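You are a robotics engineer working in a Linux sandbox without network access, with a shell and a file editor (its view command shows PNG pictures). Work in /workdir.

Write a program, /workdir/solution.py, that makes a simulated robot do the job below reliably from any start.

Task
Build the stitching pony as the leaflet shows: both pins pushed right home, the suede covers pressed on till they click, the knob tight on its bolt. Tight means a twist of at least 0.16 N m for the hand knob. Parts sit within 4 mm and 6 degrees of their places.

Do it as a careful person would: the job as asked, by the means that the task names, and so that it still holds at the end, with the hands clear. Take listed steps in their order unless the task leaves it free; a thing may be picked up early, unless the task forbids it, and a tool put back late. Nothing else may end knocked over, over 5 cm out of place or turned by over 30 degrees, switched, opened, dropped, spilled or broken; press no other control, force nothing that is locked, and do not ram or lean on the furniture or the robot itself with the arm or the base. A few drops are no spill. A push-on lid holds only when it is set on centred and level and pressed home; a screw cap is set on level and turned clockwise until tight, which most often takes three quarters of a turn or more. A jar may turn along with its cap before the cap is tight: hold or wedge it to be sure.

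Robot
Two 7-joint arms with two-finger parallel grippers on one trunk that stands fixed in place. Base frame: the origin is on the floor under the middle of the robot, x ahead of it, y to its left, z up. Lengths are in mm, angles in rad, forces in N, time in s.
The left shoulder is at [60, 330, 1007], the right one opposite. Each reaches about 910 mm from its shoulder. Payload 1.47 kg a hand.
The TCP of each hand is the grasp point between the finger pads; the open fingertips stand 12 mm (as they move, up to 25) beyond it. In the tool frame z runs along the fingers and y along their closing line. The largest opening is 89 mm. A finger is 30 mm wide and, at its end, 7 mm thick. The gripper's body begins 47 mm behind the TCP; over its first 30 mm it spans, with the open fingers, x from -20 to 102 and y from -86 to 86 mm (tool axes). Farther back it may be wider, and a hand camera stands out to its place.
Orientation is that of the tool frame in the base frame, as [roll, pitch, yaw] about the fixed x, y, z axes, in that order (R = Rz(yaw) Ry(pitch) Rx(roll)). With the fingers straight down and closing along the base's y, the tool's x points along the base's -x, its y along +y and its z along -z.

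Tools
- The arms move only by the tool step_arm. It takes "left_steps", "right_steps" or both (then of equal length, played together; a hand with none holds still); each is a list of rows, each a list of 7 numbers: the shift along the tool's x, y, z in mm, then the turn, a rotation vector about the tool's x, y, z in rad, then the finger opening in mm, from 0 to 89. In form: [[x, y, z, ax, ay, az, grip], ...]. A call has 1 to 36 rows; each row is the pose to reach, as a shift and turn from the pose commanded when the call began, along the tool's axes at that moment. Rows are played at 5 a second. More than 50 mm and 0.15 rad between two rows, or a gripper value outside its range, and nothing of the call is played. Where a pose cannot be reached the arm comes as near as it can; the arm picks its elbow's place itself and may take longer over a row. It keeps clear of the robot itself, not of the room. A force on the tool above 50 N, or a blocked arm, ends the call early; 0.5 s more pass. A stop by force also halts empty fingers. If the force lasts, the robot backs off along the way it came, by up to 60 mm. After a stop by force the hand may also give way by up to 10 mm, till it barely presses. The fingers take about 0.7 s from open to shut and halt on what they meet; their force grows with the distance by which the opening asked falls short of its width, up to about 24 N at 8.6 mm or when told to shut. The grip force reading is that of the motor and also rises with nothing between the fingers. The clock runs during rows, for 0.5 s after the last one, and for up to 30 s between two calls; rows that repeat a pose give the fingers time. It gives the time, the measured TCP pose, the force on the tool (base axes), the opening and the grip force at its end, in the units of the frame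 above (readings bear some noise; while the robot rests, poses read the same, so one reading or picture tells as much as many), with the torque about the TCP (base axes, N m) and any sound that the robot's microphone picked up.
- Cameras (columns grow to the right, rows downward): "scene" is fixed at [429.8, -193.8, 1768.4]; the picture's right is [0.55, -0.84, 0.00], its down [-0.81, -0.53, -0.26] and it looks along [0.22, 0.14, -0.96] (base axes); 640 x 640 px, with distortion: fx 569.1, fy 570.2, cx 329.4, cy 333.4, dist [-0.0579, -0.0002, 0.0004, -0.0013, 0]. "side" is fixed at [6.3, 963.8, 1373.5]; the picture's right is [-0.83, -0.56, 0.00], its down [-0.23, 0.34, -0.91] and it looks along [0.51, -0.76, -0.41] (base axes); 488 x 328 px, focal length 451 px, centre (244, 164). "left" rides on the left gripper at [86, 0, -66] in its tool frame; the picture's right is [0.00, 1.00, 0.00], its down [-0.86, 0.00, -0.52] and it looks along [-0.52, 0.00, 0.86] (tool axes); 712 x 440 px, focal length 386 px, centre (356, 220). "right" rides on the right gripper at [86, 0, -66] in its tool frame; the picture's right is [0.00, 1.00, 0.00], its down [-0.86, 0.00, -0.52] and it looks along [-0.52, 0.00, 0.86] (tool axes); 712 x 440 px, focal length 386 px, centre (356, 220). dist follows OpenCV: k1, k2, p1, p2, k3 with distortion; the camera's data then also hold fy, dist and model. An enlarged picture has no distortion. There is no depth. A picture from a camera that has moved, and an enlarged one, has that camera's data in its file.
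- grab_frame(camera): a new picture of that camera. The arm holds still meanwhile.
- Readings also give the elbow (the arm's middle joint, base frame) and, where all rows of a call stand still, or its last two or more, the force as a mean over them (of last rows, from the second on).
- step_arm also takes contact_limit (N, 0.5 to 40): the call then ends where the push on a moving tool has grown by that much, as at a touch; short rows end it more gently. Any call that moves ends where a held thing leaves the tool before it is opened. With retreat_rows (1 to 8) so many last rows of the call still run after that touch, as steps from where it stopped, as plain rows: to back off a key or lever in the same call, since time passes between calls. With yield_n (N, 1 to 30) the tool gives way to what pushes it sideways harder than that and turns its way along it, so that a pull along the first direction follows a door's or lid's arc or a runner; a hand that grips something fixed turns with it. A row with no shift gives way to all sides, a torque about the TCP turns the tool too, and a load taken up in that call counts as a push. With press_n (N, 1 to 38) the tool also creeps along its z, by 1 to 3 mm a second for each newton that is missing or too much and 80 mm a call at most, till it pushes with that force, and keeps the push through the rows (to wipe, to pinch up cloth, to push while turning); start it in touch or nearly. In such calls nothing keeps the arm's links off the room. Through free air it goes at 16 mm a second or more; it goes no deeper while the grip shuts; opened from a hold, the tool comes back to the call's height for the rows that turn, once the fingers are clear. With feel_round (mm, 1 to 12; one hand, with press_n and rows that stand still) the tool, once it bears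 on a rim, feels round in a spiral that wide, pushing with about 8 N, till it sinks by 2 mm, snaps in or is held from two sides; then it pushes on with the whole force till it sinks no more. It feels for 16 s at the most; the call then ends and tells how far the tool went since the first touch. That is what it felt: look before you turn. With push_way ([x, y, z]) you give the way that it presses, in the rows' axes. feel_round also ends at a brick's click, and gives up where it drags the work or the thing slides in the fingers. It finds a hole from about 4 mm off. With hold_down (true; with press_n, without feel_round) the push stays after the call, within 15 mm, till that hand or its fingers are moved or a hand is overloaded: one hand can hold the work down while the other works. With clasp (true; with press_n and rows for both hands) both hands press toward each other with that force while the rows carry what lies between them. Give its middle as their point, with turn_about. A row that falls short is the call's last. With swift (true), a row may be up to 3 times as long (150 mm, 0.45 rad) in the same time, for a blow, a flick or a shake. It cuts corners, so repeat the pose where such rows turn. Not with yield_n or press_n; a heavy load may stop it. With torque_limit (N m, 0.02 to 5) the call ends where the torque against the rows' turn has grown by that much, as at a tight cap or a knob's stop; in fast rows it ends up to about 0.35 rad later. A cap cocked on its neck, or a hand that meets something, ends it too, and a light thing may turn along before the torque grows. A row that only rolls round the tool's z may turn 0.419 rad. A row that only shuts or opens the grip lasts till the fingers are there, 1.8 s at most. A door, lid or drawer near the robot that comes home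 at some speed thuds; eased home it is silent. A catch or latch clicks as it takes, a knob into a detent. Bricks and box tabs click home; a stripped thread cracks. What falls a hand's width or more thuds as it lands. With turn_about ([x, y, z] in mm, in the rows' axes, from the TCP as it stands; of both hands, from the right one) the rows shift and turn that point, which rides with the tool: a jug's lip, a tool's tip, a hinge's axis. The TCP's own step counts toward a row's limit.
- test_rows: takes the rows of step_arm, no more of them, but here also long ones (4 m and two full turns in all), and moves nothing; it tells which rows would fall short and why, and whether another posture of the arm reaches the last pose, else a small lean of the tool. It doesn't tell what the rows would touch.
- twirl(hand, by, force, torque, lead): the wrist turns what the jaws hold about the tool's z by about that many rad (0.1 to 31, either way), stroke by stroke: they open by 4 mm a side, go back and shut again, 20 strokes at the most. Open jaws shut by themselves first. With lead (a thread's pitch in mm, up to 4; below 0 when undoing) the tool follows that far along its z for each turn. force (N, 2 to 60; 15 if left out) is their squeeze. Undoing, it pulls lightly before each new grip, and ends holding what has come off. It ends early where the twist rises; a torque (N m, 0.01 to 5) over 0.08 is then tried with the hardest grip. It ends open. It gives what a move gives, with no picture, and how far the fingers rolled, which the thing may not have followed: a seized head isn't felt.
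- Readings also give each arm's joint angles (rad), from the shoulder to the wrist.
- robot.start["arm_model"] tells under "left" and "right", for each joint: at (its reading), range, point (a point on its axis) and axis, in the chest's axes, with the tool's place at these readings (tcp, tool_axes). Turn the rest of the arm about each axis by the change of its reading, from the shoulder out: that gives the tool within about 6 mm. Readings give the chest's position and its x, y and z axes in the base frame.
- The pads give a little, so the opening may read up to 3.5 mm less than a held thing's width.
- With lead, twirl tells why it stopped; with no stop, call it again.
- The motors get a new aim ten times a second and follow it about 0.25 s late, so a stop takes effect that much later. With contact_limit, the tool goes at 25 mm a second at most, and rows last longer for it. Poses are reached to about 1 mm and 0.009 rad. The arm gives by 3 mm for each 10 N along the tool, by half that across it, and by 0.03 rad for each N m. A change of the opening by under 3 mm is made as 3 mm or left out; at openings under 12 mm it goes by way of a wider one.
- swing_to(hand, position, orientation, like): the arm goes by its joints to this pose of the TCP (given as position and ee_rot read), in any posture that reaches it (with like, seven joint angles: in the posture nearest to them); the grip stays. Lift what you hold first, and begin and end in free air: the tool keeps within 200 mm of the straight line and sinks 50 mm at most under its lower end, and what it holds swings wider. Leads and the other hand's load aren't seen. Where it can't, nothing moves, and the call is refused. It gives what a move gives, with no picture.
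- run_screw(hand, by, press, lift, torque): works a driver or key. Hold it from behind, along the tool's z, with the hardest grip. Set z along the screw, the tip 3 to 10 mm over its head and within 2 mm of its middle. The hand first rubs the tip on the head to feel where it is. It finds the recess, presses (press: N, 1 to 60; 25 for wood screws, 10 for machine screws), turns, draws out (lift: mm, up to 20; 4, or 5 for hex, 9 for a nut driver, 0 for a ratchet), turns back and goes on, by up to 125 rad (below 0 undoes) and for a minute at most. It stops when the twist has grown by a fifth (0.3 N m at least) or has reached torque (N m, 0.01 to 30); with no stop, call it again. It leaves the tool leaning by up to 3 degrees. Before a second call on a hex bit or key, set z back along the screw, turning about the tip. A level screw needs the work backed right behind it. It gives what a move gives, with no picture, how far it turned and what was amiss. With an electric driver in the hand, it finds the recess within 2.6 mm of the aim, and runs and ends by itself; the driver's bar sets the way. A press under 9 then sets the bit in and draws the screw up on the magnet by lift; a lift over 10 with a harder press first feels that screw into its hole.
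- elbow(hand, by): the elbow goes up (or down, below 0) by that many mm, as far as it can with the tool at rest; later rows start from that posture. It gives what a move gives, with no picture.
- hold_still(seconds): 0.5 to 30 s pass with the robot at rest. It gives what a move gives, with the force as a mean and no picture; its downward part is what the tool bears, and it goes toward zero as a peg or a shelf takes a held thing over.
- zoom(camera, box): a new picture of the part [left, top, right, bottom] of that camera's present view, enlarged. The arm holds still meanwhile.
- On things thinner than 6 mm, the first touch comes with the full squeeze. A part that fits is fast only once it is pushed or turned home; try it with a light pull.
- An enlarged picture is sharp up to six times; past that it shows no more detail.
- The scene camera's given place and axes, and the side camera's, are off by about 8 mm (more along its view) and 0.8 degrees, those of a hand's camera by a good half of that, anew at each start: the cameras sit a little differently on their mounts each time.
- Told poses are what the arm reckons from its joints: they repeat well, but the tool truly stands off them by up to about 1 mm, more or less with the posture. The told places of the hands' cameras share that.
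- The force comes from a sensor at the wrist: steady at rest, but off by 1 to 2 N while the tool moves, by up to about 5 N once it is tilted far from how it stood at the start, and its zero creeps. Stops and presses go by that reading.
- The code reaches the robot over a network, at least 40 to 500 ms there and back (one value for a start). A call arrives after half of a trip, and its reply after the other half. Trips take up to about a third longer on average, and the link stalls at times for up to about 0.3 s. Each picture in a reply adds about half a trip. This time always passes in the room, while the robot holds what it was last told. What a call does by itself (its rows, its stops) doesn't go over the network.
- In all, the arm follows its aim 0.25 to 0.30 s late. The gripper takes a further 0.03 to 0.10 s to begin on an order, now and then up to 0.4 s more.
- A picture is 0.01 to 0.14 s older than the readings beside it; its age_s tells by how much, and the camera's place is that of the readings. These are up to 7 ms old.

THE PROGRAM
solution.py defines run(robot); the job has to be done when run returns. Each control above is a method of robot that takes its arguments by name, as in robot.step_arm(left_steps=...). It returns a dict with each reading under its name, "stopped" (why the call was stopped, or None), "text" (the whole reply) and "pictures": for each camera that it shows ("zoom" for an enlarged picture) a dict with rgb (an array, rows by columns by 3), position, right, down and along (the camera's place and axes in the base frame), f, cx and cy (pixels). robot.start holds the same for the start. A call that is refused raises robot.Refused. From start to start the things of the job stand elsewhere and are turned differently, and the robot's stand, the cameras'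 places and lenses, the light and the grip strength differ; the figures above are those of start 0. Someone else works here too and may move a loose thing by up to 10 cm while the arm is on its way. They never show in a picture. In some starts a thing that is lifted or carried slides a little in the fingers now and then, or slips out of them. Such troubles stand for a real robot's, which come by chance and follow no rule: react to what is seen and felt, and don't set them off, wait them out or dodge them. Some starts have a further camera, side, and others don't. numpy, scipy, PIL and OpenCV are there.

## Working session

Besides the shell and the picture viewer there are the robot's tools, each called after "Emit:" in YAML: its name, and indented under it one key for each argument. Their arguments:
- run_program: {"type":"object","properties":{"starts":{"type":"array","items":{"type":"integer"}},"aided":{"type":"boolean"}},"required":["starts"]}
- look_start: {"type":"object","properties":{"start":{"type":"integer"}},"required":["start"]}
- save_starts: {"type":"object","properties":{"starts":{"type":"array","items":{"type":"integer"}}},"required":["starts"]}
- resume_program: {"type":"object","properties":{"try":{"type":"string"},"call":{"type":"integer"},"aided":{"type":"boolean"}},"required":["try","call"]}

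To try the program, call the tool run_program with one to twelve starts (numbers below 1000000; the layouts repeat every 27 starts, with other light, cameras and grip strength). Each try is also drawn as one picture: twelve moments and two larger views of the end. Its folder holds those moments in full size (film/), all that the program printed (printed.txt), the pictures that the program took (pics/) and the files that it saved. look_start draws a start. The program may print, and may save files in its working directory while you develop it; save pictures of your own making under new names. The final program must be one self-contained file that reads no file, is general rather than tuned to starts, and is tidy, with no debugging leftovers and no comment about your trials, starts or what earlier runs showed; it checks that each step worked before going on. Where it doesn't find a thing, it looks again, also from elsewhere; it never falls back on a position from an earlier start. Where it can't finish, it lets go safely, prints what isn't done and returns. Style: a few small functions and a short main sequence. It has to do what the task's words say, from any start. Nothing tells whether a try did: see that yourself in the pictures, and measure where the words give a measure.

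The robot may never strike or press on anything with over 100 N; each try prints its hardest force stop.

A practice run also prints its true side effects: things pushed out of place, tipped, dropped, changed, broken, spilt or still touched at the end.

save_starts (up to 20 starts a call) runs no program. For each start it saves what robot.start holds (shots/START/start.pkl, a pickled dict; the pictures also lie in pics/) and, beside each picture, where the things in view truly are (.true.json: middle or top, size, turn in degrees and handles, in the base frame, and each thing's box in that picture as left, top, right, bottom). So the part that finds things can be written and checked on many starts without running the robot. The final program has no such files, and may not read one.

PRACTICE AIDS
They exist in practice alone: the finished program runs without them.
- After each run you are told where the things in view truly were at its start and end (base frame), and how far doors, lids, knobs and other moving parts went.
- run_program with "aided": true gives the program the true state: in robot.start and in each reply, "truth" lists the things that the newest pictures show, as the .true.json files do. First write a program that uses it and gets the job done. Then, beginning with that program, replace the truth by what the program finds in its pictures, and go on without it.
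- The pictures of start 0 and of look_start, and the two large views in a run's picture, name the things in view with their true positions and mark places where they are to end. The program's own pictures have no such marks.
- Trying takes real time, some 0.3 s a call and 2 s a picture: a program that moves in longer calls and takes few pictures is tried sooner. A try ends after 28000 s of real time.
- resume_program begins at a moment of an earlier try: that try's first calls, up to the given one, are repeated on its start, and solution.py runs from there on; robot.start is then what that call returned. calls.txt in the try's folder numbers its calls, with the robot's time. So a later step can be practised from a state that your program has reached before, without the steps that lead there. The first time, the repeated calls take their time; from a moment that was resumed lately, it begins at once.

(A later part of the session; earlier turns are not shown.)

```bash
cd /workdir && cat src/d_find.py src/e_kinematics.py
```

```text
# ---------------------------------------------------------------- finding things

# Colours from shade to light, as log(red/green), log(green/blue) and log(green), all relative to the table's grey.
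WOOD, BRASS = ((0.35, 0.55, -0.7), (0.19, 0.22, 0.35)), ((0.45, 1.28, -0.4), (0.32, 0.55, -0.33))
PALE = ((0.16, 0.28, 0.18), (0.12, 0.15, 0.45))
COLOURS = {
    "table": ((0, 0, -0.5), (0, 0, 0.15)), "leaflet": ((0.08, 0.1, 0.2), (0.06, 0.05, 0.7)), "board": PALE, "jaw board": PALE, "parts board": PALE,
    "base": ((0.42, 0.35, -1.3), (0.16, 0, -0.05)), "spacer": WOOD, "jaw": WOOD, "pin": ((1.07, 0.21, -1.09), (0.6, -0.02, -0.37)),
    "cover": ((0.76, 1.06, -1.28), (0.6, 0.58, -0.24)), "bolt": ((0.12, 0.2, -0.62), (0.01, -0.04, 0.41)), "washer": BRASS,
    "knob": ((0.18, 0.29, -1.15), (0.01, -0.1, -0.47)), "post": BRASS, "wax": ((0.43, 1.12, -0.48), (0.24, 0.62, 0.41)),
    "reel": ((0.22, 0.43, -0.4), (0.09, 0.13, 0.49))}

# Which of its own directions points up when a part is at rest.
RESTS = {"spacer": (Z, -Z, X, Y), "jaw": (Z, X, -X, Y, -Y), "cover": (Z, -Z, X, Y), "pin": (X, X, X, Z), "bolt": (X, X, X, Z),
         "washer": (X, Z), "knob": (Z, Z, -Z, X), "post": (Z, X), "wax": (Z, Z, X), "reel": (Z, Z, X)}
SIGHTS = unit(np.vstack([Z, -Z] + [ring(np.sin(a), np.cos(a), round(16 * np.sin(a))) for a in rad(np.arange(1, 8) * 22.5)]))


def tint(rgb):
    r, g, b = np.moveaxis(np.log(rgb + np.float32(6)), -1, 0)
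    return np.stack([r - g, g - b, g], -1)


def set_grey(views):
    """Tell the views' lens how the table's top looks through it: it is the bluest thing there."""
    grid, found = box(np.arange(500, 900, 12), np.arange(-500, 500, 12), (TABLE,)), []
    for view in views:
        pixels, depth = view.project(grid)
        u, v = pixels[view.covers(pixels) & (depth > 0)].astype(int).T
        found.append(tint(view.levels[0][v, u]))
    found = np.vstack(found)
    warmth = found[:, :2].sum(1)
    views[0].lens.grey = np.median(found[warmth < np.percentile(warmth, 10) + 0.06], axis=0)


def colour_map(view, kind):
    """How likely each pixel of the half-size picture shows this kind of thing."""
    if not view.colours:
        scale = np.array([0.03, 0.06, 0.2], np.float32)
        tints = (tint(view.levels[1]) - view.lens.grey.astype(np.float32)) / scale
        for colour in set(COLOURS.values()):
            a, b = np.array(colour, np.float32) / scale
            along = np.clip((tints - a) @ (b - a) / ((b - a) @ (b - a)), 0, 1)[..., None]
            view.colours[colour] = (1 + ((tints - a - along * (b - a)) ** 2).sum(-1) / 4) ** -3
        total = sum(view.colours.values()) + 0.01
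        view.colours = {colour: (255 * odds / total).astype(np.uint8) for colour, odds in view.colours.items()}
    return view.colours[COLOURS[kind]]


def grain(image):
    """The picture's edges as vectors of twice their gradient's angle, at most 1 long."""
    gx, gy = (cv2.Sobel(image, cv2.CV_32F, k, 1 - k) / (8 * (image + np.float32(25))) for k in (1, 0))
    edges = np.dstack([(gx**2 - gy**2).sum(2), (2 * gx * gy).sum(2)])
    return edges / (norm(edges, axis=2, keepdims=True) + 0.06**2)


@functools.cache
def sketches(kind):
    """Per line of sight: 32 edge points, their tangents and 16 points in the coloured part, in homogeneous columns."""
    shape = SHAPES[kind]
    skin = shape.skin[shape.skin[:, 2] < 0] if kind == "pin" else shape.skin
    inner = 0.85 * skin[np.random.default_rng(0).choice(len(skin), 16)] + 0.15 * skin.mean(0)
    table = []
    for sight in SIGHTS:
        edges = shape.outline(shape.middle + 600 * sight)
        edges = edges[np.linspace(0, len(edges) - 1, 32).astype(int)]
        table.append(np.c_[np.r_[edges[:, 3:6], edges[:, :3], inner], np.arange(80) >= 32].T)
    return np.array(table, np.float32)


def unexplained(view, known):
    """A half-size mask that is 0 where the picture shows a hand or a known thing that others don't lie on."""
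    mask = np.ones(view.levels[1].shape[:2], np.float32)
    for thing in (*known, *view.blockers):
        if thing.kind in (*RESTS, "leaflet", "fingers"):
            for hull in thing.shape.hulls:
                pixels, depth = view.project(apply(thing.T, hull.points))
                if depth.min() > 10:
                    cv2.fillConvexPoly(mask, cv2.convexHull((pixels / 2).round().astype(np.int32)), 0)
    return mask


class Clues:
    """What the views show of the colour and the edges of a kind of thing, where no known thing explains it."""

    def __init__(self, kind, views, known, near):
        self.kind, self.shape, self.views, self.known = kind, SHAPES[kind], views, known
        self.sizes = [norm(view.eye - near) / view.f for view in views]
        self.masks, self.colours = [unexplained(view, known) for view in views], []
        for view, size, mask in zip(views, self.sizes, self.masks):
            colour = colour_map(view, kind) * mask / 255
            self.colours.append(mask * (colour - 0.7 * cv2.blur(colour, (int(1.3 * self.shape.radius / size),) * 2)))

    def focus(self, blur):
        """Take the edges from pictures whose pixels are about this wide (mm)."""
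        self.edges = []
        for view, size, mask in zip(self.views, self.sizes, self.masks):
            level = int(np.clip(np.log2(blur / size) + 0.5, 1, 3))
            edges = grain(view.levels[level])
            mask = cv2.resize(cv2.erode(mask, None), edges.shape[1::-1], interpolation=cv2.INTER_AREA)
            self.edges.append((2**level, np.dstack([edges * mask[..., None], mask])))

    def likeness(self, poses):
        total, count = np.zeros(len(poses)), np.ones(len(poses))
        for view, (scale, edges), colour in zip(self.views, self.edges, self.colours):
            M = (inv(view.T) @ poses)[:, :3].astype(np.float32)
            middle = M @ np.r_[self.shape.middle, 1]
            size = view.f / np.maximum(middle[:, 2:], 1)
            seen = view.covers(size * middle[:, :2] + view.centre, -0.5 * size[:, 0] * self.shape.radius) & (middle[:, 2] > 50)
            if seen.any():
                local = M[seen] @ sketches(self.kind)[(np.einsum("nij,ni->nj", M[seen, :, :3], middle[seen]) @ SIGHTS.T).argmin(1)]
                flat = local[:, :2, 32:] / np.maximum(local[:, 2:, 32:], 1)
                du, dv = np.moveaxis(local[:, :2, :32] - flat[..., :32] * local[:, 2:, :32], 1, 0)
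                u, v = np.moveaxis(np.float32(view.f) * flat + view.centre[:, None].astype(np.float32), 1, 0)
                cos, sin, shown = cv2.split(cv2.remap(edges, u[:, :32] / scale, v[:, :32] / scale, cv2.INTER_LINEAR))
                total[seen] += ((cos * (dv**2 - du**2) - 2 * sin * du * dv) / (du**2 + dv**2 + 1e-6)).mean(1)
                total[seen] += cv2.remap(colour, u[:, 32:] / 2, v[:, 32:] / 2, cv2.INTER_LINEAR).mean(1)
                count[seen] += 0.3 + 0.7 * shown.mean(1)
        return total / count

    def best(self, poses, count, apart):
        """The best poses that stay out of the known things, without those that put the shape nearly where a better one does."""
        scores = self.likeness(poses)
        order = np.argsort(-scores)[:20 * count]
        clash = (gap(carry(poses[order], sketches(self.kind)[0, :3, 64:].T), self.known, 1, False) < -0.3).mean(1)
        poses = poses[order[np.argsort(clash - scores[order])]]
        axes = poses[:, :3, :3] * (self.shape.high - self.shape.low) / 2
        marks = np.c_[carry(poses, np.array([self.shape.middle, self.shape.skin.mean(0)])).reshape(-1, 6),
                      (axes @ np.swapaxes(axes, 1, 2)).reshape(-1, 9) / self.shape.radius / 2]
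        chosen, free = [], np.ones(len(poses), bool)
        while free.any() and len(chosen) < count:
            chosen.append(free.argmax())
            free &= norm(marks - marks[chosen[-1]], axis=1) > apart
        return poses[chosen]

    def spots(self, area, count, random):
        """Random points low over the area, mostly where the views agree on the colour."""
        step = 5 if self.kind in RESTS else 15
        grid = np.stack(np.meshgrid(*(np.arange(*span, step) for span in area), TABLE + np.array([8, 20, 35])), -1)
        grid, votes, seen = grid.reshape(len(grid), -1, 3), 0, 1
        for view, colour in zip(self.views, self.colours):
            pixels = view.project(grid)[0]
            votes, seen = votes + cv2.remap(colour, (pixels / 2).astype(np.float32), None, cv2.INTER_LINEAR), seen + view.covers(pixels)
        odds = (np.maximum(votes / seen, 0).ravel() + 0.02) ** 2
        return grid.reshape(-1, 3)[random.choice(len(odds), count, p=odds / odds.sum())] + random.uniform(-step / 2, step / 2, (count, 3))


def lowest(shape, poses):
    return (poses[:, 2, :3] @ shape.corners.T).min(1) + poses[:, 2, 3]


def rest_poses(kind):
    return np.array([inv(frame(up, X + Y + Z)) for up in RESTS.get(kind, (Z,))])


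def guesses(kind, spots, random):
    """Random poses in which this kind of thing covers the spots and rests on the table or a little above it."""
    count, loose = len(spots), kind in RESTS
    spin, tilt = random.uniform(0, 2 * np.pi, (2, count)), loose * random.choice((0, 0.2), count) * random.normal(size=count)
    poses = np.tile(np.eye(4), (count, 1, 1))
    poses[:, :3, :3] = about_z(spin[0]) @ about_y(tilt) @ about_z(spin[1])
    poses = poses @ random.choice(rest_poses(kind), count)
    poses[:, :3, 3] = spots - np.einsum("nij,nj->ni", poses[:, :3, :3], random.choice(sketches(kind)[0, :3, 64:].T, count))
    poses[:, 2, 3] += TABLE - lowest(SHAPES[kind], poses) + loose * random.choice((0, 9, 9, 16), count)
    return poses


def jiggled(kind, poses, by, random):
    """For each pose itself and eleven others near it."""
    shape, poses = SHAPES[kind], np.repeat(poses, 12, axis=0)
    steps = random.normal(0, by, (len(poses), 6)) * random.choice((0, 0, 1, 2), (len(poses), 6))
    steps *= 1 if kind in RESTS else (0, 0, 1, 1, 1, 0)
    steps[::12] = 0
    middles = carry(poses, shape.middle[None])[:, 0]
    poses[:, :3, :3] = Rotation.from_rotvec(steps[:, :3] / shape.radius).as_matrix() @ poses[:, :3, :3]
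    poses[:, :3, 3] = middles + steps[:, 3:] - poses[:, :3, :3] @ shape.middle
    poses[:, 2, 3] += np.maximum(TABLE - lowest(shape, poses), 0)
    return poses


def candidates(kind, views, area, known, random):
    """A few likely poses for a thing of this kind in the area: random guesses that have climbed to where they look best."""
    clues = Clues(kind, views, known, np.r_[np.mean(area, axis=1), TABLE])
    poses = guesses(kind, clues.spots(area, 12000, random), random)
    for share, count in ((1, 120), (2, 40), (3, 12)):
        blur = clues.shape.radius**0.5 / share
        clues.focus(blur)
        poses = clues.best(poses, count, 2 * blur)
        for _ in range(10):
            tries = jiggled(kind, poses, 0.7 * blur, random)
            poses = tries[12 * np.arange(len(poses)) + clues.likeness(tries).reshape(-1, 12).argmax(1)]
    return clues.best(poses, 3, 4 * blur)


def lookalikes(thing):
    """The thing as it is, and turned or slid in the ways that leave its outline nearly the same."""
    turns = {"spacer": (X, X / 2, -X / 2), "jaw": (Z,), "cover": (X,), "knob": (X, Z / 6), "wax": (X,), "bolt": (Z / 4,),
             "base": (Z,), "board": (Z / 2,)}.get(thing.kind, ())
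    slides = (-7, 7) if thing.kind in ("jaw", "pin", "bolt", "post") else ()
    centre = thing.shape.middle * (Z if thing.kind == "jaw" else 1)
    return [thing.at(thing.T @ T) for T in [turn(np.pi * way, centre) for way in (0 * Z, *turns)] + [shift(by * Z) for by in slides]]


SURE = 0.6


def find(kind, views, area, known, random, hints=(), searches=2):
    """The likeliest thing of this kind, from the hints or else in the area, and the share of its edges that is confirmed."""
    weight, reaches = LOOSE if kind in RESTS else LEVEL, np.array([1, 0.6, 0.35, 0.2]) * SHAPES[kind].radius ** 0.5
    found, share, shape = list(hints), 0, hints[0].shape if hints else None
    for search in range(not hints, searches + 1):
        found += [Thing(kind, T, shape) for T in candidates(kind, views, area, known, random)] if search else []
        thing = best_fit(found, views, weight, reaches[:3], known).thing
        thing, share, _ = best_fit(lookalikes(thing), views, weight, reaches[kind != "board":], known)
        if kind in RESTS and 0.4 < share < 0.8:
            thing, share, _ = best_fit([thing.at(T) for T in jiggled(kind, thing.T[None], 4, random)], views, weight, reaches[1:], known)
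        found = [thing]
        if share > SURE:
            break
    return found[0], share


# ---------------------------------------------------------------- the arms' kinematics

UPPER, FORE, WRIST = np.array([52.5, 0, 293]), np.array([-77.5, 0, 342.5]), np.array([-76, 0, 246.8])
FLANGE = np.diag([-1.0, -1.0, 1.0])
CAMERA = frame([-0.5173, 0, 0.8558], Y, [86, 0, -66])


def about_z(angle):
    c, s, o = np.cos(angle), np.sin(angle), np.zeros_like(angle)
    return np.stack([c, -s, o, s, c, o, o, o, o + 1], -1).reshape(np.shape(angle) + (3, 3))


def about_y(angle):
    c, s, o = np.cos(angle), np.sin(angle), np.zeros_like(angle)
    return np.stack([c, o, s, o, o + 1, o, -s, o, c], -1).reshape(np.shape(angle) + (3, 3))


class Chain:
    RADII = np.array([62, 62, 65, 65, 55, 52, 48, 48, 48, 48, 48, 48, 50, 48, 46, 44], float)

    def __init__(self, model, chest):
        self.shoulder = np.add(model["point"][0], chest)
        self.low, self.high = np.array(model["range"]).T
        self.signs = np.where(np.arange(7) % 2, 1, np.sign(model["axis"][0][2]))
        joints = self.inverse(frame(-Z, X, self.shoulder + (220, np.sign(self.shoulder[1]) * 115, 70)))
        self.rest = joints[self.awkwardness(joints, self.forward(joints)[1]).argmin()]

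    def forward(self, joints):
        """The tool's poses, and the centres of the balls that cover the links."""
        q = np.moveaxis(joints * self.signs, -1, 0)
        upper = about_z(q[0]) @ about_y(q[1]) @ about_z(q[2])
        fore = upper @ about_y(q[3])
        hand = fore @ about_z(q[4]) @ about_y(q[5])
        elbow = self.shoulder + upper @ UPPER
        wrist = elbow + fore @ FORE
        tools = np.tile(np.eye(4), q[0].shape + (1, 1))
        tools[..., :3, :3], tools[..., :3, 3] = hand @ about_z(q[6]) @ FLANGE, wrist + hand @ WRIST
        balls = [self.shoulder + upper @ (0, 0, z) for z in (90, 190)]
        balls += [elbow + upper @ (0, 30 * s, 0) for s in SIDES] + [elbow + fore @ (-77.5, 0, z) for z in (70, 150)]
        balls += [wrist + hand @ (0, y * s, 0) - fore @ (0, 0, z) for s in SIDES for y, z in ((25, 130), (45, 65), (45, 0))]
        balls += [wrist + hand @ p for p in ((0, 0, 0), (-40, 0, 10), (-76, 0, 0), (-76, 0, 45))]
        return tools, np.stack(balls, -2)

    def inverse(self, T):
        """All postures that give the tool this pose, on a grid over the last joint."""
        q7 = np.linspace(-2.9, 2.9, 160)
        hand = T[:3, :3] @ FLANGE @ about_z(-q7)
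        wrist = T[:3, 3] - self.shoulder - hand @ WRIST
        cos = ((wrist**2).sum(1) - UPPER @ UPPER - FORE @ FORE) / (2 * norm(UPPER) * norm(FORE))
        q4 = np.arccos(unit(UPPER) @ unit(FORE)) + np.arccos(np.clip(cos, -1, 1))
        x, y, z = np.einsum("nij,ni->jn", hand, wrist)
        rise = (about_y(-q4) @ UPPER + FORE)[:, 2] / np.hypot(x, z)
        found = []
        for s, t in itertools.product(SIDES, SIDES):
            q6 = s * np.arccos(np.clip(rise, -1, 1)) - np.arctan2(x, z)
            q5 = np.pi - np.arctan2(y, np.cos(q6) * x + np.sin(q6) * z)
            R = hand @ about_y(-q6) @ about_z(-q5) @ about_y(-q4)
            q1, q3 = np.arctan2(t * R[:, 1, 2], t * R[:, 0, 2]), np.arctan2(t * R[:, 2, 1], -t * R[:, 2, 0])
            q = np.c_[q1, t * np.arccos(np.clip(R[:, 2, 2], -1, 1)), q3, q4, q5, q6, q7]
            found.append(q[(np.abs(cos) < 1) & (np.abs(rise) < 1)])
        joints = (np.vstack(found) * self.signs + np.pi) % (2 * np.pi) - np.pi
        return joints[self.allows(joints)]

    def allows(self, joints):
        within = ((joints > self.low + 0.12) & (joints < self.high - 0.12)).all(1)
        return within & (np.abs(joints[:, 0]) < 2) & (joints[:, 3] > 0.55) & (np.abs(joints[:, 5] - 0.5) < 1.8)

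    def strain(self, tools):
        """A quick price for tool poses near the end of the reach or pointing upward; infinite beyond it."""
        z = tools[..., :3, 2]
        axis = tools[..., :3, 3] - WRIST[2] * z - self.shoulder
        along = (axis * z).sum(-1)
        span = np.hypot(along, norm(axis - along[..., None] * z, axis=-1) + WRIST[0])
        price = np.maximum(span - 610, 0) / 20 + np.maximum(z[..., 2] + 0.3, 0) * 2 + np.maximum(-z[..., 0], 0)
        return np.where((span < 644) & (z[..., 2] < 0.3), price, np.inf)

    def awkwardness(self, joints, balls):
        limits = np.maximum(0.55 - np.minimum(joints - self.low, self.high - joints), 0).sum(-1)
        wrist = np.maximum(np.abs(joints[..., 5] - 0.6) - 1.3, 0)
        low_elbow = np.maximum(self.shoulder[2] + 90 - balls[..., 2:4, 2].mean(-1), 0)
        twist = (joints[..., ::2] ** 2 * (0.1, 0.2, 0.04, 0.04)).sum(-1)
        return 3 * limits + 2 * wrist + 3 * np.maximum(0.85 - joints[..., 3], 0) + low_elbow / 120 + twist
```

```bash
cd /workdir && cat src/f_arms.py
```

```text
# ---------------------------------------------------------------- the arms

class Trouble(Exception):
    """A step didn't work."""


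class Refusal(Trouble):
    """The robot wouldn't carry out a call."""


class Cell:
    """The robot's last readings and what is known of the things on the table."""

    def __init__(self, robot):
        self.robot, self.state, self.things = robot, dict(robot.start), []
        self.left, self.right = self.arms = Arm(self, "left"), Arm(self, "right")
        self.left.other, self.right.other = self.right, self.left
        self.scene, self.random = View(robot.start["pictures"]["scene"], lens()), np.random.default_rng(0)

    def call(self, control, **arguments):
        try:
            reply = getattr(self.robot, control)(**arguments)
        except self.robot.Refused as refusal:
            raise Refusal(f"{control} was refused: {refusal}") from None
        self.state.update(reply)
        return reply

    def known(self, *but):
        return [thing for thing in self.things if thing.sure and thing not in but]

    def loose(self, *kinds):
        return [thing for thing in self.things if thing.kind in kinds and thing.place is None]

    def built(self, *kinds):
        return [thing for thing in self.things if thing.kind in kinds and thing.place is not None]

    def riders(self, thing):
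        return self.built(*RESTS) if thing.kind == "base" else []

    def looks_of(self, thing):
        """A copy of the thing to look for, in one piece with what is built on it, and the other things that may hide it."""
        riders = self.riders(thing)
        return Thing(thing.kind, thing.T, self.pony if riders else None), self.known(thing, *riders)

    def add(self, part, place):
        """Note that a part is built."""
        part.place = place
        parts = [(inv(self.base.T) @ thing.T, thing.shape) for thing in self.built("base", *RESTS)]
        self.pony = Shape([apply(T, hull.points) for T, shape in parts for hull in shape.hulls],
                          [(apply(T, loop), T[:3, :3] @ normal) for T, shape in parts for loop, normal in shape.marks])

    def move(self, thing, T):
        """Note a thing's new pose; what is built on it goes with it."""
        for rider in self.riders(thing):
            rider.T = T @ inv(thing.T) @ rider.T
        thing.T = T

    def picture(self, middle, radius):
        """What the fixed camera sees round a point."""
        pixel, depth = self.scene.project(middle)
        half = radius * self.scene.f / depth
        corners = np.clip([pixel - half, pixel + half], 0, self.scene.levels[0].shape[1::-1])
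        picture = self.call("zoom", camera="scene", box=corners.astype(int).ravel().tolist())["pictures"]["zoom"]
        return View(picture, self.scene.lens, self.left.body() + self.right.body())


class Arm:
    def __init__(self, cell, name):
        self.cell, self.name, self.lens = cell, name, lens()
        self.chain = Chain(cell.state["arm_model"][name], cell.state["chest position"])
        self.grip, self.load, self.hold, self.span, self.claim = 89.0, None, None, None, []
        self.T = self.aim = self.reading()
        self.mount = inv(self.T) @ View(cell.state["pictures"][name], self.lens).told

    def read(self, key):
        return np.array(self.cell.state[f"{self.name}_{key}"])

    def reading(self):
        return pose(Rotation.from_euler("xyz", self.read("ee_rot")).as_matrix(), self.read("position"))

    @property
    def joints(self):
        return self.read("joint angles")

    @property
    def width(self):
        return int(np.clip(self.read("width").round(), 0, 89))

    def body(self):
        balls = Balls(self.chain.forward(self.joints)[1], Chain.RADII)
        return [Thing("arm", np.eye(4), balls), Thing("palm", self.T, palm(self.width)), Thing("fingers", self.T, fingers(self.width))]

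    def reserve(self, *poses):
        """Keep the other arm out of the room that this one needs to go to these poses."""
        self.claim = [part.at(shift(T[:3, 3] - self.T[:3, 3]) @ part.T) for T in poses for part in self.body()]

    def obstacles(self, *but):
        return self.cell.known(self.load, *but) + self.other.body() + self.other.claim

    def carry(self, thing):
        self.load, self.hold = thing, thing and inv(self.T) @ thing.T

    def settle(self, T):
        """Note where the tool is, and with it the load, unless that has slipped out."""
        self.T = T
        if self.load:
            self.load.T = T @ self.hold
            if self.width < max(self.span - 6, self.span / 2):
                lost, self.load, self.span = self.load, None, None
                lost.sure = False
                raise Trouble(f"the {lost.kind} slipped out of the {self.name} hand")

    def step(self, poses, **options):
        """Play the poses in one call. Gives the reason if that ended early."""
        start, end = self.aim, poses[-1]
        rows = [[*D[:3, 3].tolist(), *rotvec(D).tolist(), self.grip] for D in inv(start) @ poses]
        reply = self.cell.call("step_arm", **{self.name + "_steps": rows}, **options)
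        T, way, stopped = self.reading(), end[:3, 3] - start[:3, 3], reply["stopped"]
        if stopped and "row's line" in stopped:
            self.aim = blend(start, end, (T[:3, 3] - start[:3, 3]) @ way / (way @ way + 1e-9))
        elif stopped or "press_n" in options or norm(T[:3, 3] - end[:3, 3]) > 6 or norm(rotvec(inv(T) @ end)) > 0.05:
            self.aim, stopped = T, stopped or "out of reach" in reply["text"] and "a pose was out of reach"
        elif end is not start:
            self.aim = blend(end, T, 0.3)
        if self.load and "snap" in reply["text"]:
            self.load.fast = True
        self.settle(T)
        return stopped

    def play(self, poses, **options):
        for chunk in np.array_split(poses, (len(poses) + 35) // 36):
            if stopped := self.step(chunk, **options):
                return stopped

    def line(self, T, pace=35, **options):
        """Move straight to the pose, by so many mm a row."""
        D = inv(self.aim) @ T
        count = int(max(norm(D[:3, 3]) / pace, norm(rotvec(D)) / 0.12)) + 1
        return self.play([blend(self.aim, T, (k + 1) / count) for k in range(count)], **options)

    def open(self, width):
        if width != self.grip:
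            self.grip = float(width)
            self.step([self.aim])

    def posture(self, poses, obstacles):
        """The price and joint angles of the best posture at the first pose from which the other poses can follow."""
        prices, later = np.zeros(1), None
        for T in poses[::-1]:
            joints = self.chain.inverse(T)[::2]
            if not len(joints):
                return np.inf, None
            balls = self.chain.forward(joints)[1]
            room = (gap(balls, obstacles, 110) - Chain.RADII).min(1)
            own = self.chain.awkwardness(joints, balls) + np.where(room > 4, np.maximum(40 - room, 0) / 15, np.inf)
            prices = own / len(poses) + (0 if later is None else (prices + 2 * cdist(joints, later, "chebyshev") ** 2).min(1))
            later = joints
        best = (prices + 0.08 * np.abs(later - self.joints).sum(1)).argmin()
        return prices[best], later[best]

    def room(self, tools, obstacles):
        """The least gap between the hand or its load and the obstacles, at each of these poses."""
        points = hand_points(self.width, 14)
        if self.load:
            points = np.r_[points, apply(self.hold, self.load.shape.spread(10))]
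        return gap(carry(tools, points), obstacles).min(1)

    def clearance(self, joints, obstacles):
        tools, balls = self.chain.forward(joints)
        return np.minimum(self.room(tools, obstacles), (gap(balls, obstacles, 100) - Chain.RADII).min(1))

    def route(self, goal):
        """Postures that lead to the goal with room to spare all the way."""
        start, obstacles = self.joints, self.obstacles()
        ends = self.clearance(np.array([start, goal]), obstacles)

        @functools.cache
        def free(a, b, room):
            joints = np.linspace(nodes[a], nodes[b], int(np.abs(nodes[b] - nodes[a]).max() / 0.04) + 4)
            away = np.array([np.abs(joints - end).max(1) for end in (start, goal)])
            needed = np.minimum((ends[:, None] - 2 + 1.3 * room * away).min(0), room)
            return all((self.clearance(joints[k::4], obstacles) >= needed[k::4]).all() for k in (2, 0, 1, 3))

        nodes, blocked = [start, goal, self.chain.rest], collections.defaultdict(list)
        for end, lift in itertools.product((start, goal, (start + goal) / 2), ((0, 0, 50), (-20, 0, 120), (-90, 0, 220))):
            found = self.chain.inverse(shift(lift) @ self.chain.forward(end)[0])
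            nodes += list(found[np.argsort(norm(found - end, axis=1))[:1]])
        for spread, room in ((0.2, 22), (0.3, 22), (0.45, 22), (0.6, 22), (0.3, 12), (0.8, 12), (0.8, 12)):
            lengths = cdist(nodes, nodes) + 0.3
            for _ in range(60):
                for a, b in blocked[room]:
                    lengths[a, b] = lengths[b, a] = np.inf
                route, before = [0], dijkstra(lengths, indices=1, return_predecessors=True)[1]
                while before[route[-1]] >= 0:
                    route.append(before[route[-1]])
                if route[-1] != 1:
                    break
                bad = next((edge for edge in zip(route, route[1:]) if not free(*edge, room)), None)
                if not bad:
                    return [nodes[k] for k in route]
                blocked[room].append(bad)
            random = self.cell.random
            more = start + random.random((40, 1)) * (goal - start) + random.normal(0, spread, (40, 7))
            more = more[self.chain.allows(more)]
            nodes += list(more[self.clearance(more, obstacles) >= 30][:12]) if len(more) else []
        raise Trouble(f"the {self.name} arm finds no free way")

    def trace(self, goal):
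        """The tool's poses, a row apart, on the way of the joints to a posture."""
        tools = self.chain.forward(np.linspace(self.joints, goal, 200))[0]
        turns = np.arccos(np.clip((np.einsum("nij,nij->n", tools[1:, :3, :3], tools[:-1, :3, :3]) - 1) / 2, -1, 1))
        lengths = np.maximum(norm(np.diff(tools[:, :3, 3], axis=0), axis=1) / 44, turns / 0.125)
        lengths = np.cumsum(np.maximum(lengths, np.abs(goal - self.joints).max() / 199 / 0.18))
        return tools[np.searchsorted(lengths, np.linspace(0, lengths[-1], int(lengths[-1]) + 2))]

    def legs(self, route):
        """Postures along the route, so close that the tool goes nearly straight between them and the robot seeks no way of its own."""
        for a, b in zip(route, route[1:]):
            points = self.chain.forward(np.linspace(a, b, 9))[0][:, :3, 3]
            bow = points - np.linspace(points[0], points[-1], 9)
            yield from np.linspace(a, b, int(np.sqrt(max(norm(bow, axis=1).max() / 70, -bow[:, 2].min() / 20))) + 2)[1:]

    def swing(self, goal):
        """Travel to a posture by the joints; where that is refused, lead the tool along the same way."""
        for joints in self.legs(self.route(goal)):
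            T = self.chain.forward(joints)[0]
            try:
                stopped = self.cell.call("swing_to", hand=self.name, position=T[:3, 3].tolist(), like=joints.tolist(),
                                         orientation=Rotation.from_matrix(T[:3, :3]).as_euler("xyz").tolist())["stopped"]
                self.aim = self.reading()
                self.settle(self.aim)
            except Refusal:
                stopped = self.play(self.trace(joints))
            if stopped:
                raise Trouble(f"the {self.name} arm was stopped: {stopped}")

    def go(self, *poses, but=()):
        """Travel to the first pose, in a posture that also suits the others."""
        price, joints = self.posture(poses, self.obstacles(*but))
        if price == np.inf:
            raise Trouble(f"a pose is beyond the {self.name} arm")
        self.swing(joints)

    @property
    def parked(self):
        return norm(self.T[:3, 3] - self.chain.forward(self.chain.rest)[0][:3, 3]) < 30

    def park(self):
        if not self.parked:
            self.swing(self.chain.rest)

    def back_off(self):
        """Move a little way up or back, to where there is the most room."""
        ways = unit([Z, Z - 0.9 * self.T[:3, 2], -self.T[:3, 2]])
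        way = max(ways, key=lambda way: self.room([shift(k * way) @ self.T for k in (4, 8, 15, 25, 50)], self.obstacles()).sum())
        self.line(shift(50 * way) @ self.aim, 5, contact_limit=15)

    def picture(self):
        view = View(self.cell.call("grab_frame", camera=self.name)["pictures"][self.name], self.lens)
        self.settle(view.told @ inv(self.mount))
        view.blockers = self.body()[2:] + self.other.body()
        return view

    def look(self, target, distance, direction=Z):
        """Bring the camera to where it sees the target from about this distance and direction."""
        obstacles, options = self.obstacles(), []
        screens = [t for t in obstacles if t not in self.other.claim and gap(target, [t], table=False) > 5]
        sides = np.vstack([Z] + [ring(np.sin(a), np.cos(a), 16) for a in rad([15, 30, 45, 60, 75])])
        eyes = np.vstack([target + k * distance * sides for k in (1, 1.25, 1.6)])
        prices = 3 * norm(unit(eyes - target) - unit(direction), axis=1) + 2 * norm(eyes - target, axis=1) / distance
        prices += [5 * (not in_sight(target[None], eye, screens, 4)[0]) for eye in eyes]
        rolls = spins(12) @ turn(-0.15 * X) @ inv(CAMERA)
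        tools = (np.array([frame(target - eye, X, eye) for eye in eyes])[:, None] @ rolls).reshape(-1, 4, 4)
        prices = np.repeat(prices, len(rolls)) + self.chain.strain(tools) + np.maximum(-tools[:, 2, 0], 0)
        prices += 0.15 * (3 - np.einsum("nij,ij->n", tools[:, :3, :3], self.T[:3, :3]))
        prices[gap(carry(tools, hand_points(self.width, 24)), obstacles).min(1) < 28] = np.inf
        for k in np.argsort(prices)[:300]:
            if len(options) < 14 and prices[k] < np.inf:
                price, joints = self.posture([tools[k]], obstacles)
                if price < np.inf:
                    options.append((price + prices[k] + 0.3 * norm(joints - self.joints), joints))
        if not options:
            raise Trouble(f"the {self.name} camera finds no view")
        self.swing(min(options, key=lambda option: option[0])[1])
        return self.picture()
```

```bash
cd /workdir && cat src/g_grasps.py src/h_look.py
```

```text
# ---------------------------------------------------------------- choosing grasps

def spins(count, middle=None):
    turns = [turn(2 * np.pi * k / count * Z) for k in range(count)]
    return np.array(turns + ([] if middle is None else [T @ turn(np.pi * X, middle * Z) for T in turns]))


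def across(degrees):
    return turn(rad(degrees) * Z)[:3, 0]


SYMMETRIES = {"base": spins(1), "spacer": spins(2), "jaw": spins(1), "pin": spins(18), "cover": spins(2), "bolt": spins(4),
              "washer": spins(18, 0), "knob": spins(6), "post": spins(12, 35), "wax": spins(18), "reel": spins(12, 23)}

# Where a part can be pinched: the point, the closing line, the width and a price.
PINCHES = {
    "base": [((x, 0, 46), Y, 75.5, abs(x) / 15) for x in (-30, 0, 30)] + [((0, s * 31.5, 48), Y, 12, 3) for s in SIDES]
            + [((s * 37.6, 0, 50), X, 12, 4) for s in SIDES],
    "spacer": [((0, 0, z), axis, width, 0) for z in (30, 46) for axis, width in ((Y, 50), (X, 30))] + [((0, 0, 28), Z, 56, 0)],
    "jaw": [((x, 0, z), Y, 50, abs(z - 105) / 50) for x, z in ((0, 65), (0, 90), (0, 115), (3, 140), (12, 160))]
           + [((0, y, 110), X, 16, 0.3) for y in (-15, 15)],
    "pin": [((0, 0, -11), Y, 18, 0), ((0, 0, 20), Y, 8, 1), ((0, 0, 38), Y, 8, 2)],
    "cover": [((0, 0, 15), Y, 54.5, 0), ((0, 0, 15), X, 14.5, 0.3), ((0, 0, 12), Z, 24.4, 0.3)],
    "bolt": [((0, 0, -5.5), across(a), 22, 0) for a in range(0, 90, 15)] + [((0, 0, 35), across(a), 8, 1) for a in (0, 30, 60)],
    "washer": [((0, 0, 0), Y, 27.4, 0), ((11, 0, 0), Z, 5.6, 1)],
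    "knob": [((0, 0, 19), axis, 35.8, 0) for axis in (X, Y)],
    "post": [((0, 0, z), Y, 10, 0) for z in (40, 58)],
    "wax": [((0, 0, 19), Y, 35.8, 0), ((0, 0, 21.5), Y, 35.8, 0.5)],
    "reel": [((0, 0, z), Y, 37, 0) for z in (23, 35)],
}
DEPTHS = {1.5: 4, 3.8: 1.2, 9: 0.3, 16: 0}
PLAY = 13
HOVER = 60


def opening(width):
    return int(min(width + PLAY, 89))


@functools.cache
def grasps(kind):
    """The tool poses in the part's frame at which the hand can come in and shut on it, with their widths and prices."""
    shape, found = SHAPES[kind], []
    for (point, axis, width, price), angle, roll, depth, aside in itertools.product(
            PINCHES[kind], rad(np.arange(0, 360, 15)), spins(2), DEPTHS, (-12, -7, 0, 7, 12)):
        T = frame(axis, X if axis[2] else Z, point) @ turn(angle * Z) @ frame(X, -Y) @ roll @ shift(aside, 0, depth - fingertip(width))
        coming = carry([T, T @ shift(0, 0, -25), T @ shift(0, 0, -HOVER)], hand_points(opening(width), 8)).reshape(-1, 3)
        if shape.distance(coming).min() > 2.5 and shape.distance(apply(T, hand_points(round(width) + 2, 8))).min() > 0.3:
            found.append((T, width, price + DEPTHS[depth] + abs(aside) / 15))
    return tuple(np.array(column) for column in zip(*found))


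class Station:
    """One arm's grasps on a part at one pose, which the part reaches or leaves by way of the given shift."""

    def __init__(self, arm, thing, T, way, choice=None):
        self.arm, self.way, self.stroke, self.obstacles = arm, way, 0, arm.cell.known(thing) + arm.other.claim
        local, self.widths, self.merits = choice or grasps(thing.kind)
        self.tools = (T @ SYMMETRIES[thing.kind])[:, None] @ local
        heights = (self.tools[..., 2, :3] @ palm(50).spread(40).T).min(-1) + self.tools[..., 2, 3] - TABLE
        self.prices = np.where(heights > 0, arm.chain.strain(self.tools), np.inf)
        self.sifted, self.checked = np.zeros((2, *self.prices.shape), bool)
        self.tightness = np.zeros(self.prices.shape)

    def squeeze(self, index, tools, points):
        """Raise the price of these grasps by how closely the hand's points pass the obstacles."""
        room = gap(carry(tools, points), self.obstacles, 10).reshape(np.size(index), -1).min(1)
        tightness = np.maximum(3 / np.maximum(room, 0.4), self.tightness.flat[index])
        self.prices.flat[index] += np.where(room < 0.4, np.inf, tightness - self.tightness.flat[index])
        self.tightness.flat[index] = tightness

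    def totals(self, other):
        return self.prices.min(0) + other.prices.min(0) + self.merits

    def sift(self, other):
        """Take a quick look at the room for the hand, for the grasps that might serve both stations."""
        fresh = (self.totals(other) < np.inf) & ~self.sifted
        for step, width in itertools.product((60, 20, 0), np.unique(self.widths)):
            some = np.flatnonzero(fresh & (self.prices < np.inf) & (self.widths == width))
            points = hand_points(opening(width), step) if step else fingertips(opening(width))
            for chunk in np.array_split(some, len(some) // 500 + 1) if len(some) else ():
                self.squeeze(chunk, self.tools.reshape(-1, 4, 4)[chunk], points)
        self.sifted |= fresh

    def path(self, tool):
        """The tool's poses on coming in empty, on turning to and fro if it has a stroke, and on leaving with the part."""
        turns = [tool @ turn(share * self.stroke * Z) for share in (0.5, 1, 0.5, 0) if self.stroke]
        return [tool @ shift(0, 0, -HOVER), tool, *turns, shift(self.way) @ tool]

    def best(self, grasp):
        """The price and tool pose of the cheapest way to use the grasp, after a closer look at it."""
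        index = self.prices[:, grasp].argmin(), grasp
        if not self.checked[index] and self.prices[index] < np.inf:
            self.checked[index], width = True, self.widths[grasp]
            hover, tool, *_, away = path = self.path(self.tools[index])
            flat = [np.ravel_multi_index(index, self.prices.shape)]
            self.squeeze(flat, [blend(tool, hover, k) for k in (0, 0.15, 0.4, 1)], hand_points(opening(width), 4))
            self.squeeze(flat, [blend(tool, away, k) for k in (0, 0.2, 0.5, 1)], hand_points(round(width), 4))
            swept = [T @ turn(angle * Z) for angle in np.arange(0, self.stroke + 0.1, 0.2) for T in (hover, tool)]
            wide = gap(carry([*swept, away], palm(opening(width)).skin), self.obstacles).min()
            tight = self.prices[index] == np.inf or wide < 5
            self.prices[index] += np.inf if tight else 15 / wide + self.arm.posture(path, self.obstacles)[0]
        return self.prices[index], self.tools[index]


Plan = collections.namedtuple("Plan", "price arm width source start target end")


def cheapest(pairs):
    """The plan with the best grasp that serves both stations of one of the pairs, if there is any."""
    for a, b in pairs:
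        a.sift(b)
        b.sift(a)
    best = None
    for count in range(300):
        a, b = min(pairs, key=lambda pair: pair[0].totals(pair[1]).min())
        grasp = a.totals(b).argmin()
        if a.totals(b)[grasp] >= (best.price - 0.6 - count / 30 if best else np.inf):
            break
        price, start = a.best(grasp)
        more, end = b.best(grasp) if price < np.inf else (0, None)
        if price + more + a.merits[grasp] < (best.price if best else np.inf):
            best = Plan(price + more + a.merits[grasp], a.arm, a.widths[grasp], a, start, b, end)
    return best


# ---------------------------------------------------------------- looking at the table

WORKTOP = np.array([(330, 1000), (-750, 750)])
BOARDS = ("board", "jaw board", "parts board")
PARTS = ("jaw", "jaw", "spacer", "cover", "cover", "knob", "wax", "reel", "post", "washer", "pin", "pin", "bolt")


def around(point, radius):
    return point[:2, None] + (-radius, radius)


def boards(cell):
    """The two boards, the left one first."""
    return sorted(cell.loose(*BOARDS), key=lambda board: -board.middle[1])


def table_front(cell):
    """How near to the robot the table surely reaches, and its middle between the boards."""
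    return min(apply(b.T, b.shape.corners)[:, 0].min() for b in boards(cell)), np.mean([b.middle[1] for b in boards(cell)])


def looks(arm, target, distance, directions):
    """The views from as many of the directions as the arm can reach."""
    views = []
    if arm.other.span is None:
        arm.other.park()
    for direction in directions:
        with contextlib.suppress(Trouble):
            views.append(arm.look(target, distance, np.array(direction)))
    return views


def table_views(cell):
    for arm in cell.arms:
        arm.park()
    views = [cell.picture(thing.middle + 40 * X, 260) for thing in (*boards(cell), cell.base)]
    for arm, board, s in zip(cell.arms, boards(cell), SIDES):
        views += looks(arm, board.middle + (30, -30 * s, 20), 380, ((-0.9, 0.3 * s, 1), (0, 0.7 * s, 1), Z, (-0.3, -0.8 * s, 1)))
        views += looks(arm, cell.base.middle, 300, ((0, 0.2 * s, 1), (-0.9, 0, 1)))
    return views


def nearer_arm(cell, thing):
    return cell.left if thing.middle[1] > table_front(cell)[1] / 2 else cell.right


def high_views(cell, thing):
    arm, spot = nearer_arm(cell, thing), np.r_[thing.middle[:2], TABLE]
    for each in cell.arms:
        each.park()
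    return [cell.picture(spot, 260), *looks(arm, spot, 360, ((-0.7, 0, 1), (0, 0.6, 1), (0, -0.6, 1)))]


def close_views(cell, thing):
    """Two views from different sides, one of them onto a face with holes."""
    arm = nearer_arm(cell, thing)
    home = unit((arm.chain.shoulder - thing.middle) * (1, 1, 0))
    faces = [s * thing.T[:3, :3] @ normal for _, normal in thing.shape.marks for s in SIDES]
    face = max([face for face in faces if abs(face[2]) < 0.7] or [home], key=lambda face: face @ home)
    side = np.cross(Z, face)
    distance = np.clip(2.7 * thing.shape.radius, 150, 280)
    directions = np.array([face + Z, 0.6 * np.sign(side @ home + 1e-6) * side - 0.2 * face + Z])
    return looks(arm, thing.middle, distance, directions + cell.random.normal(0, 0.12, (2, 3)))


def rough_layout(cell):
    """Find the big things in the fixed camera's picture. Till the parts are known, the arms keep above them all."""
    cell.things = [Thing("clutter", np.eye(4), Shape([box(*WORKTOP, (TABLE, TABLE + 200))], step=500))]
    for arm in cell.arms:
        arm.park()
    views, found = [cell.picture(np.array([600, 0, TABLE]), 5000)], []
    set_grey(views)
    for kind in ("board", "board", "base", "leaflet"):
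        found.append(find(kind, views, WORKTOP + [[200 * (kind == "leaflet")], [0]], found, cell.random, searches=1)[0])
    cell.things, cell.base = cell.things + found, found[2]
    cell.things.append(Thing("wall", shift(0, table_front(cell)[1] - 660, 0)))
    return views


def calibrate(things, views, reaches):
    """Correct the cameras' places by things that lie level on the table."""
    fit({**dict.fromkeys(things, LEVEL), **{view.lens: MOUNT for view in views}}, views, reaches)


def exact_layout(cell, views):
    """Measure the big things, and tell the boards apart."""
    for each in {view.lens for view in views}:
        set_grey([view for view in views if view.lens is each])
    plain, (leaflet,) = boards(cell), cell.loose("leaflet")
    calibrate((*plain, cell.base), views, (25, 18, 12, 8, 5, 3))
    cell.base, found = find("base", views, WORKTOP, [], cell.random, [cell.base])[0], []
    for kind in ("parts board", "jaw board"):
        hints = [Thing(kind, b.T @ S) for b in plain for S in spins(4) if all(norm(b.middle - t.middle) > 100 for t in found)]
        found.append(find(kind, views[::2], WORKTOP, found, cell.random, hints)[0])
    calibrate((*found, cell.base), views, (4, 3, 2, 1.2, 1.2))
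    leaflet = find("leaflet", views, WORKTOP + [[200], [0]], found, cell.random, [leaflet], 1)[0]
    cell.things = [cell.base, *found, leaflet, *cell.loose("wall")]


def survey(cell):
    exact_layout(cell, views := rough_layout(cell) + table_views(cell))
    corners = np.vstack([apply(thing.T, thing.shape.corners) for thing in (cell.base, *boards(cell))])
    area = np.c_[corners.min(0) - 40, corners.max(0) + (140, 40, 0)][:2]
    for kind in PARTS:
        thing, share = find(kind, views[1:], area, cell.known(), cell.random)
        thing.sure = share > SURE
        cell.things.append(thing)
    for arm, s in zip(cell.arms[::-1], SIDES):
        views += looks(arm, cell.base.middle + 20 * Z, 150, ((-0.8, 0, 1), (0, -0.7 * s, 1), (0, 0.4 * s, 1)))
    calibrate((cell.base, *boards(cell)), views, (3, 2, 1.2, 1.2))
    return True


def locate(cell, thing):
    """Make sure where a thing is: from close by, else from higher up round its last place, else over the whole table."""
    def search(views, area, searches):
        copy, others = cell.looks_of(thing)
        return find(thing.kind, views, area, others, cell.random, [copy], searches)

    for scope in range(not thing.sure, 4):
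        if scope:
            thing.sure = False
            found, share = search(high_views(cell, thing), around(thing.middle, 220), 3) if scope == 1 else search(table_views(cell), WORKTOP, 3)
            if share < 0.5:
                continue
            cell.move(thing, found.T)
            thing.sure = True
        found, share = search(close_views(cell, thing), around(thing.middle, 60), 1)
        if share > SURE:
            return cell.move(thing, found.T)
    thing.sure = False
    raise Trouble(f"the {thing.kind} is nowhere to be seen")
```

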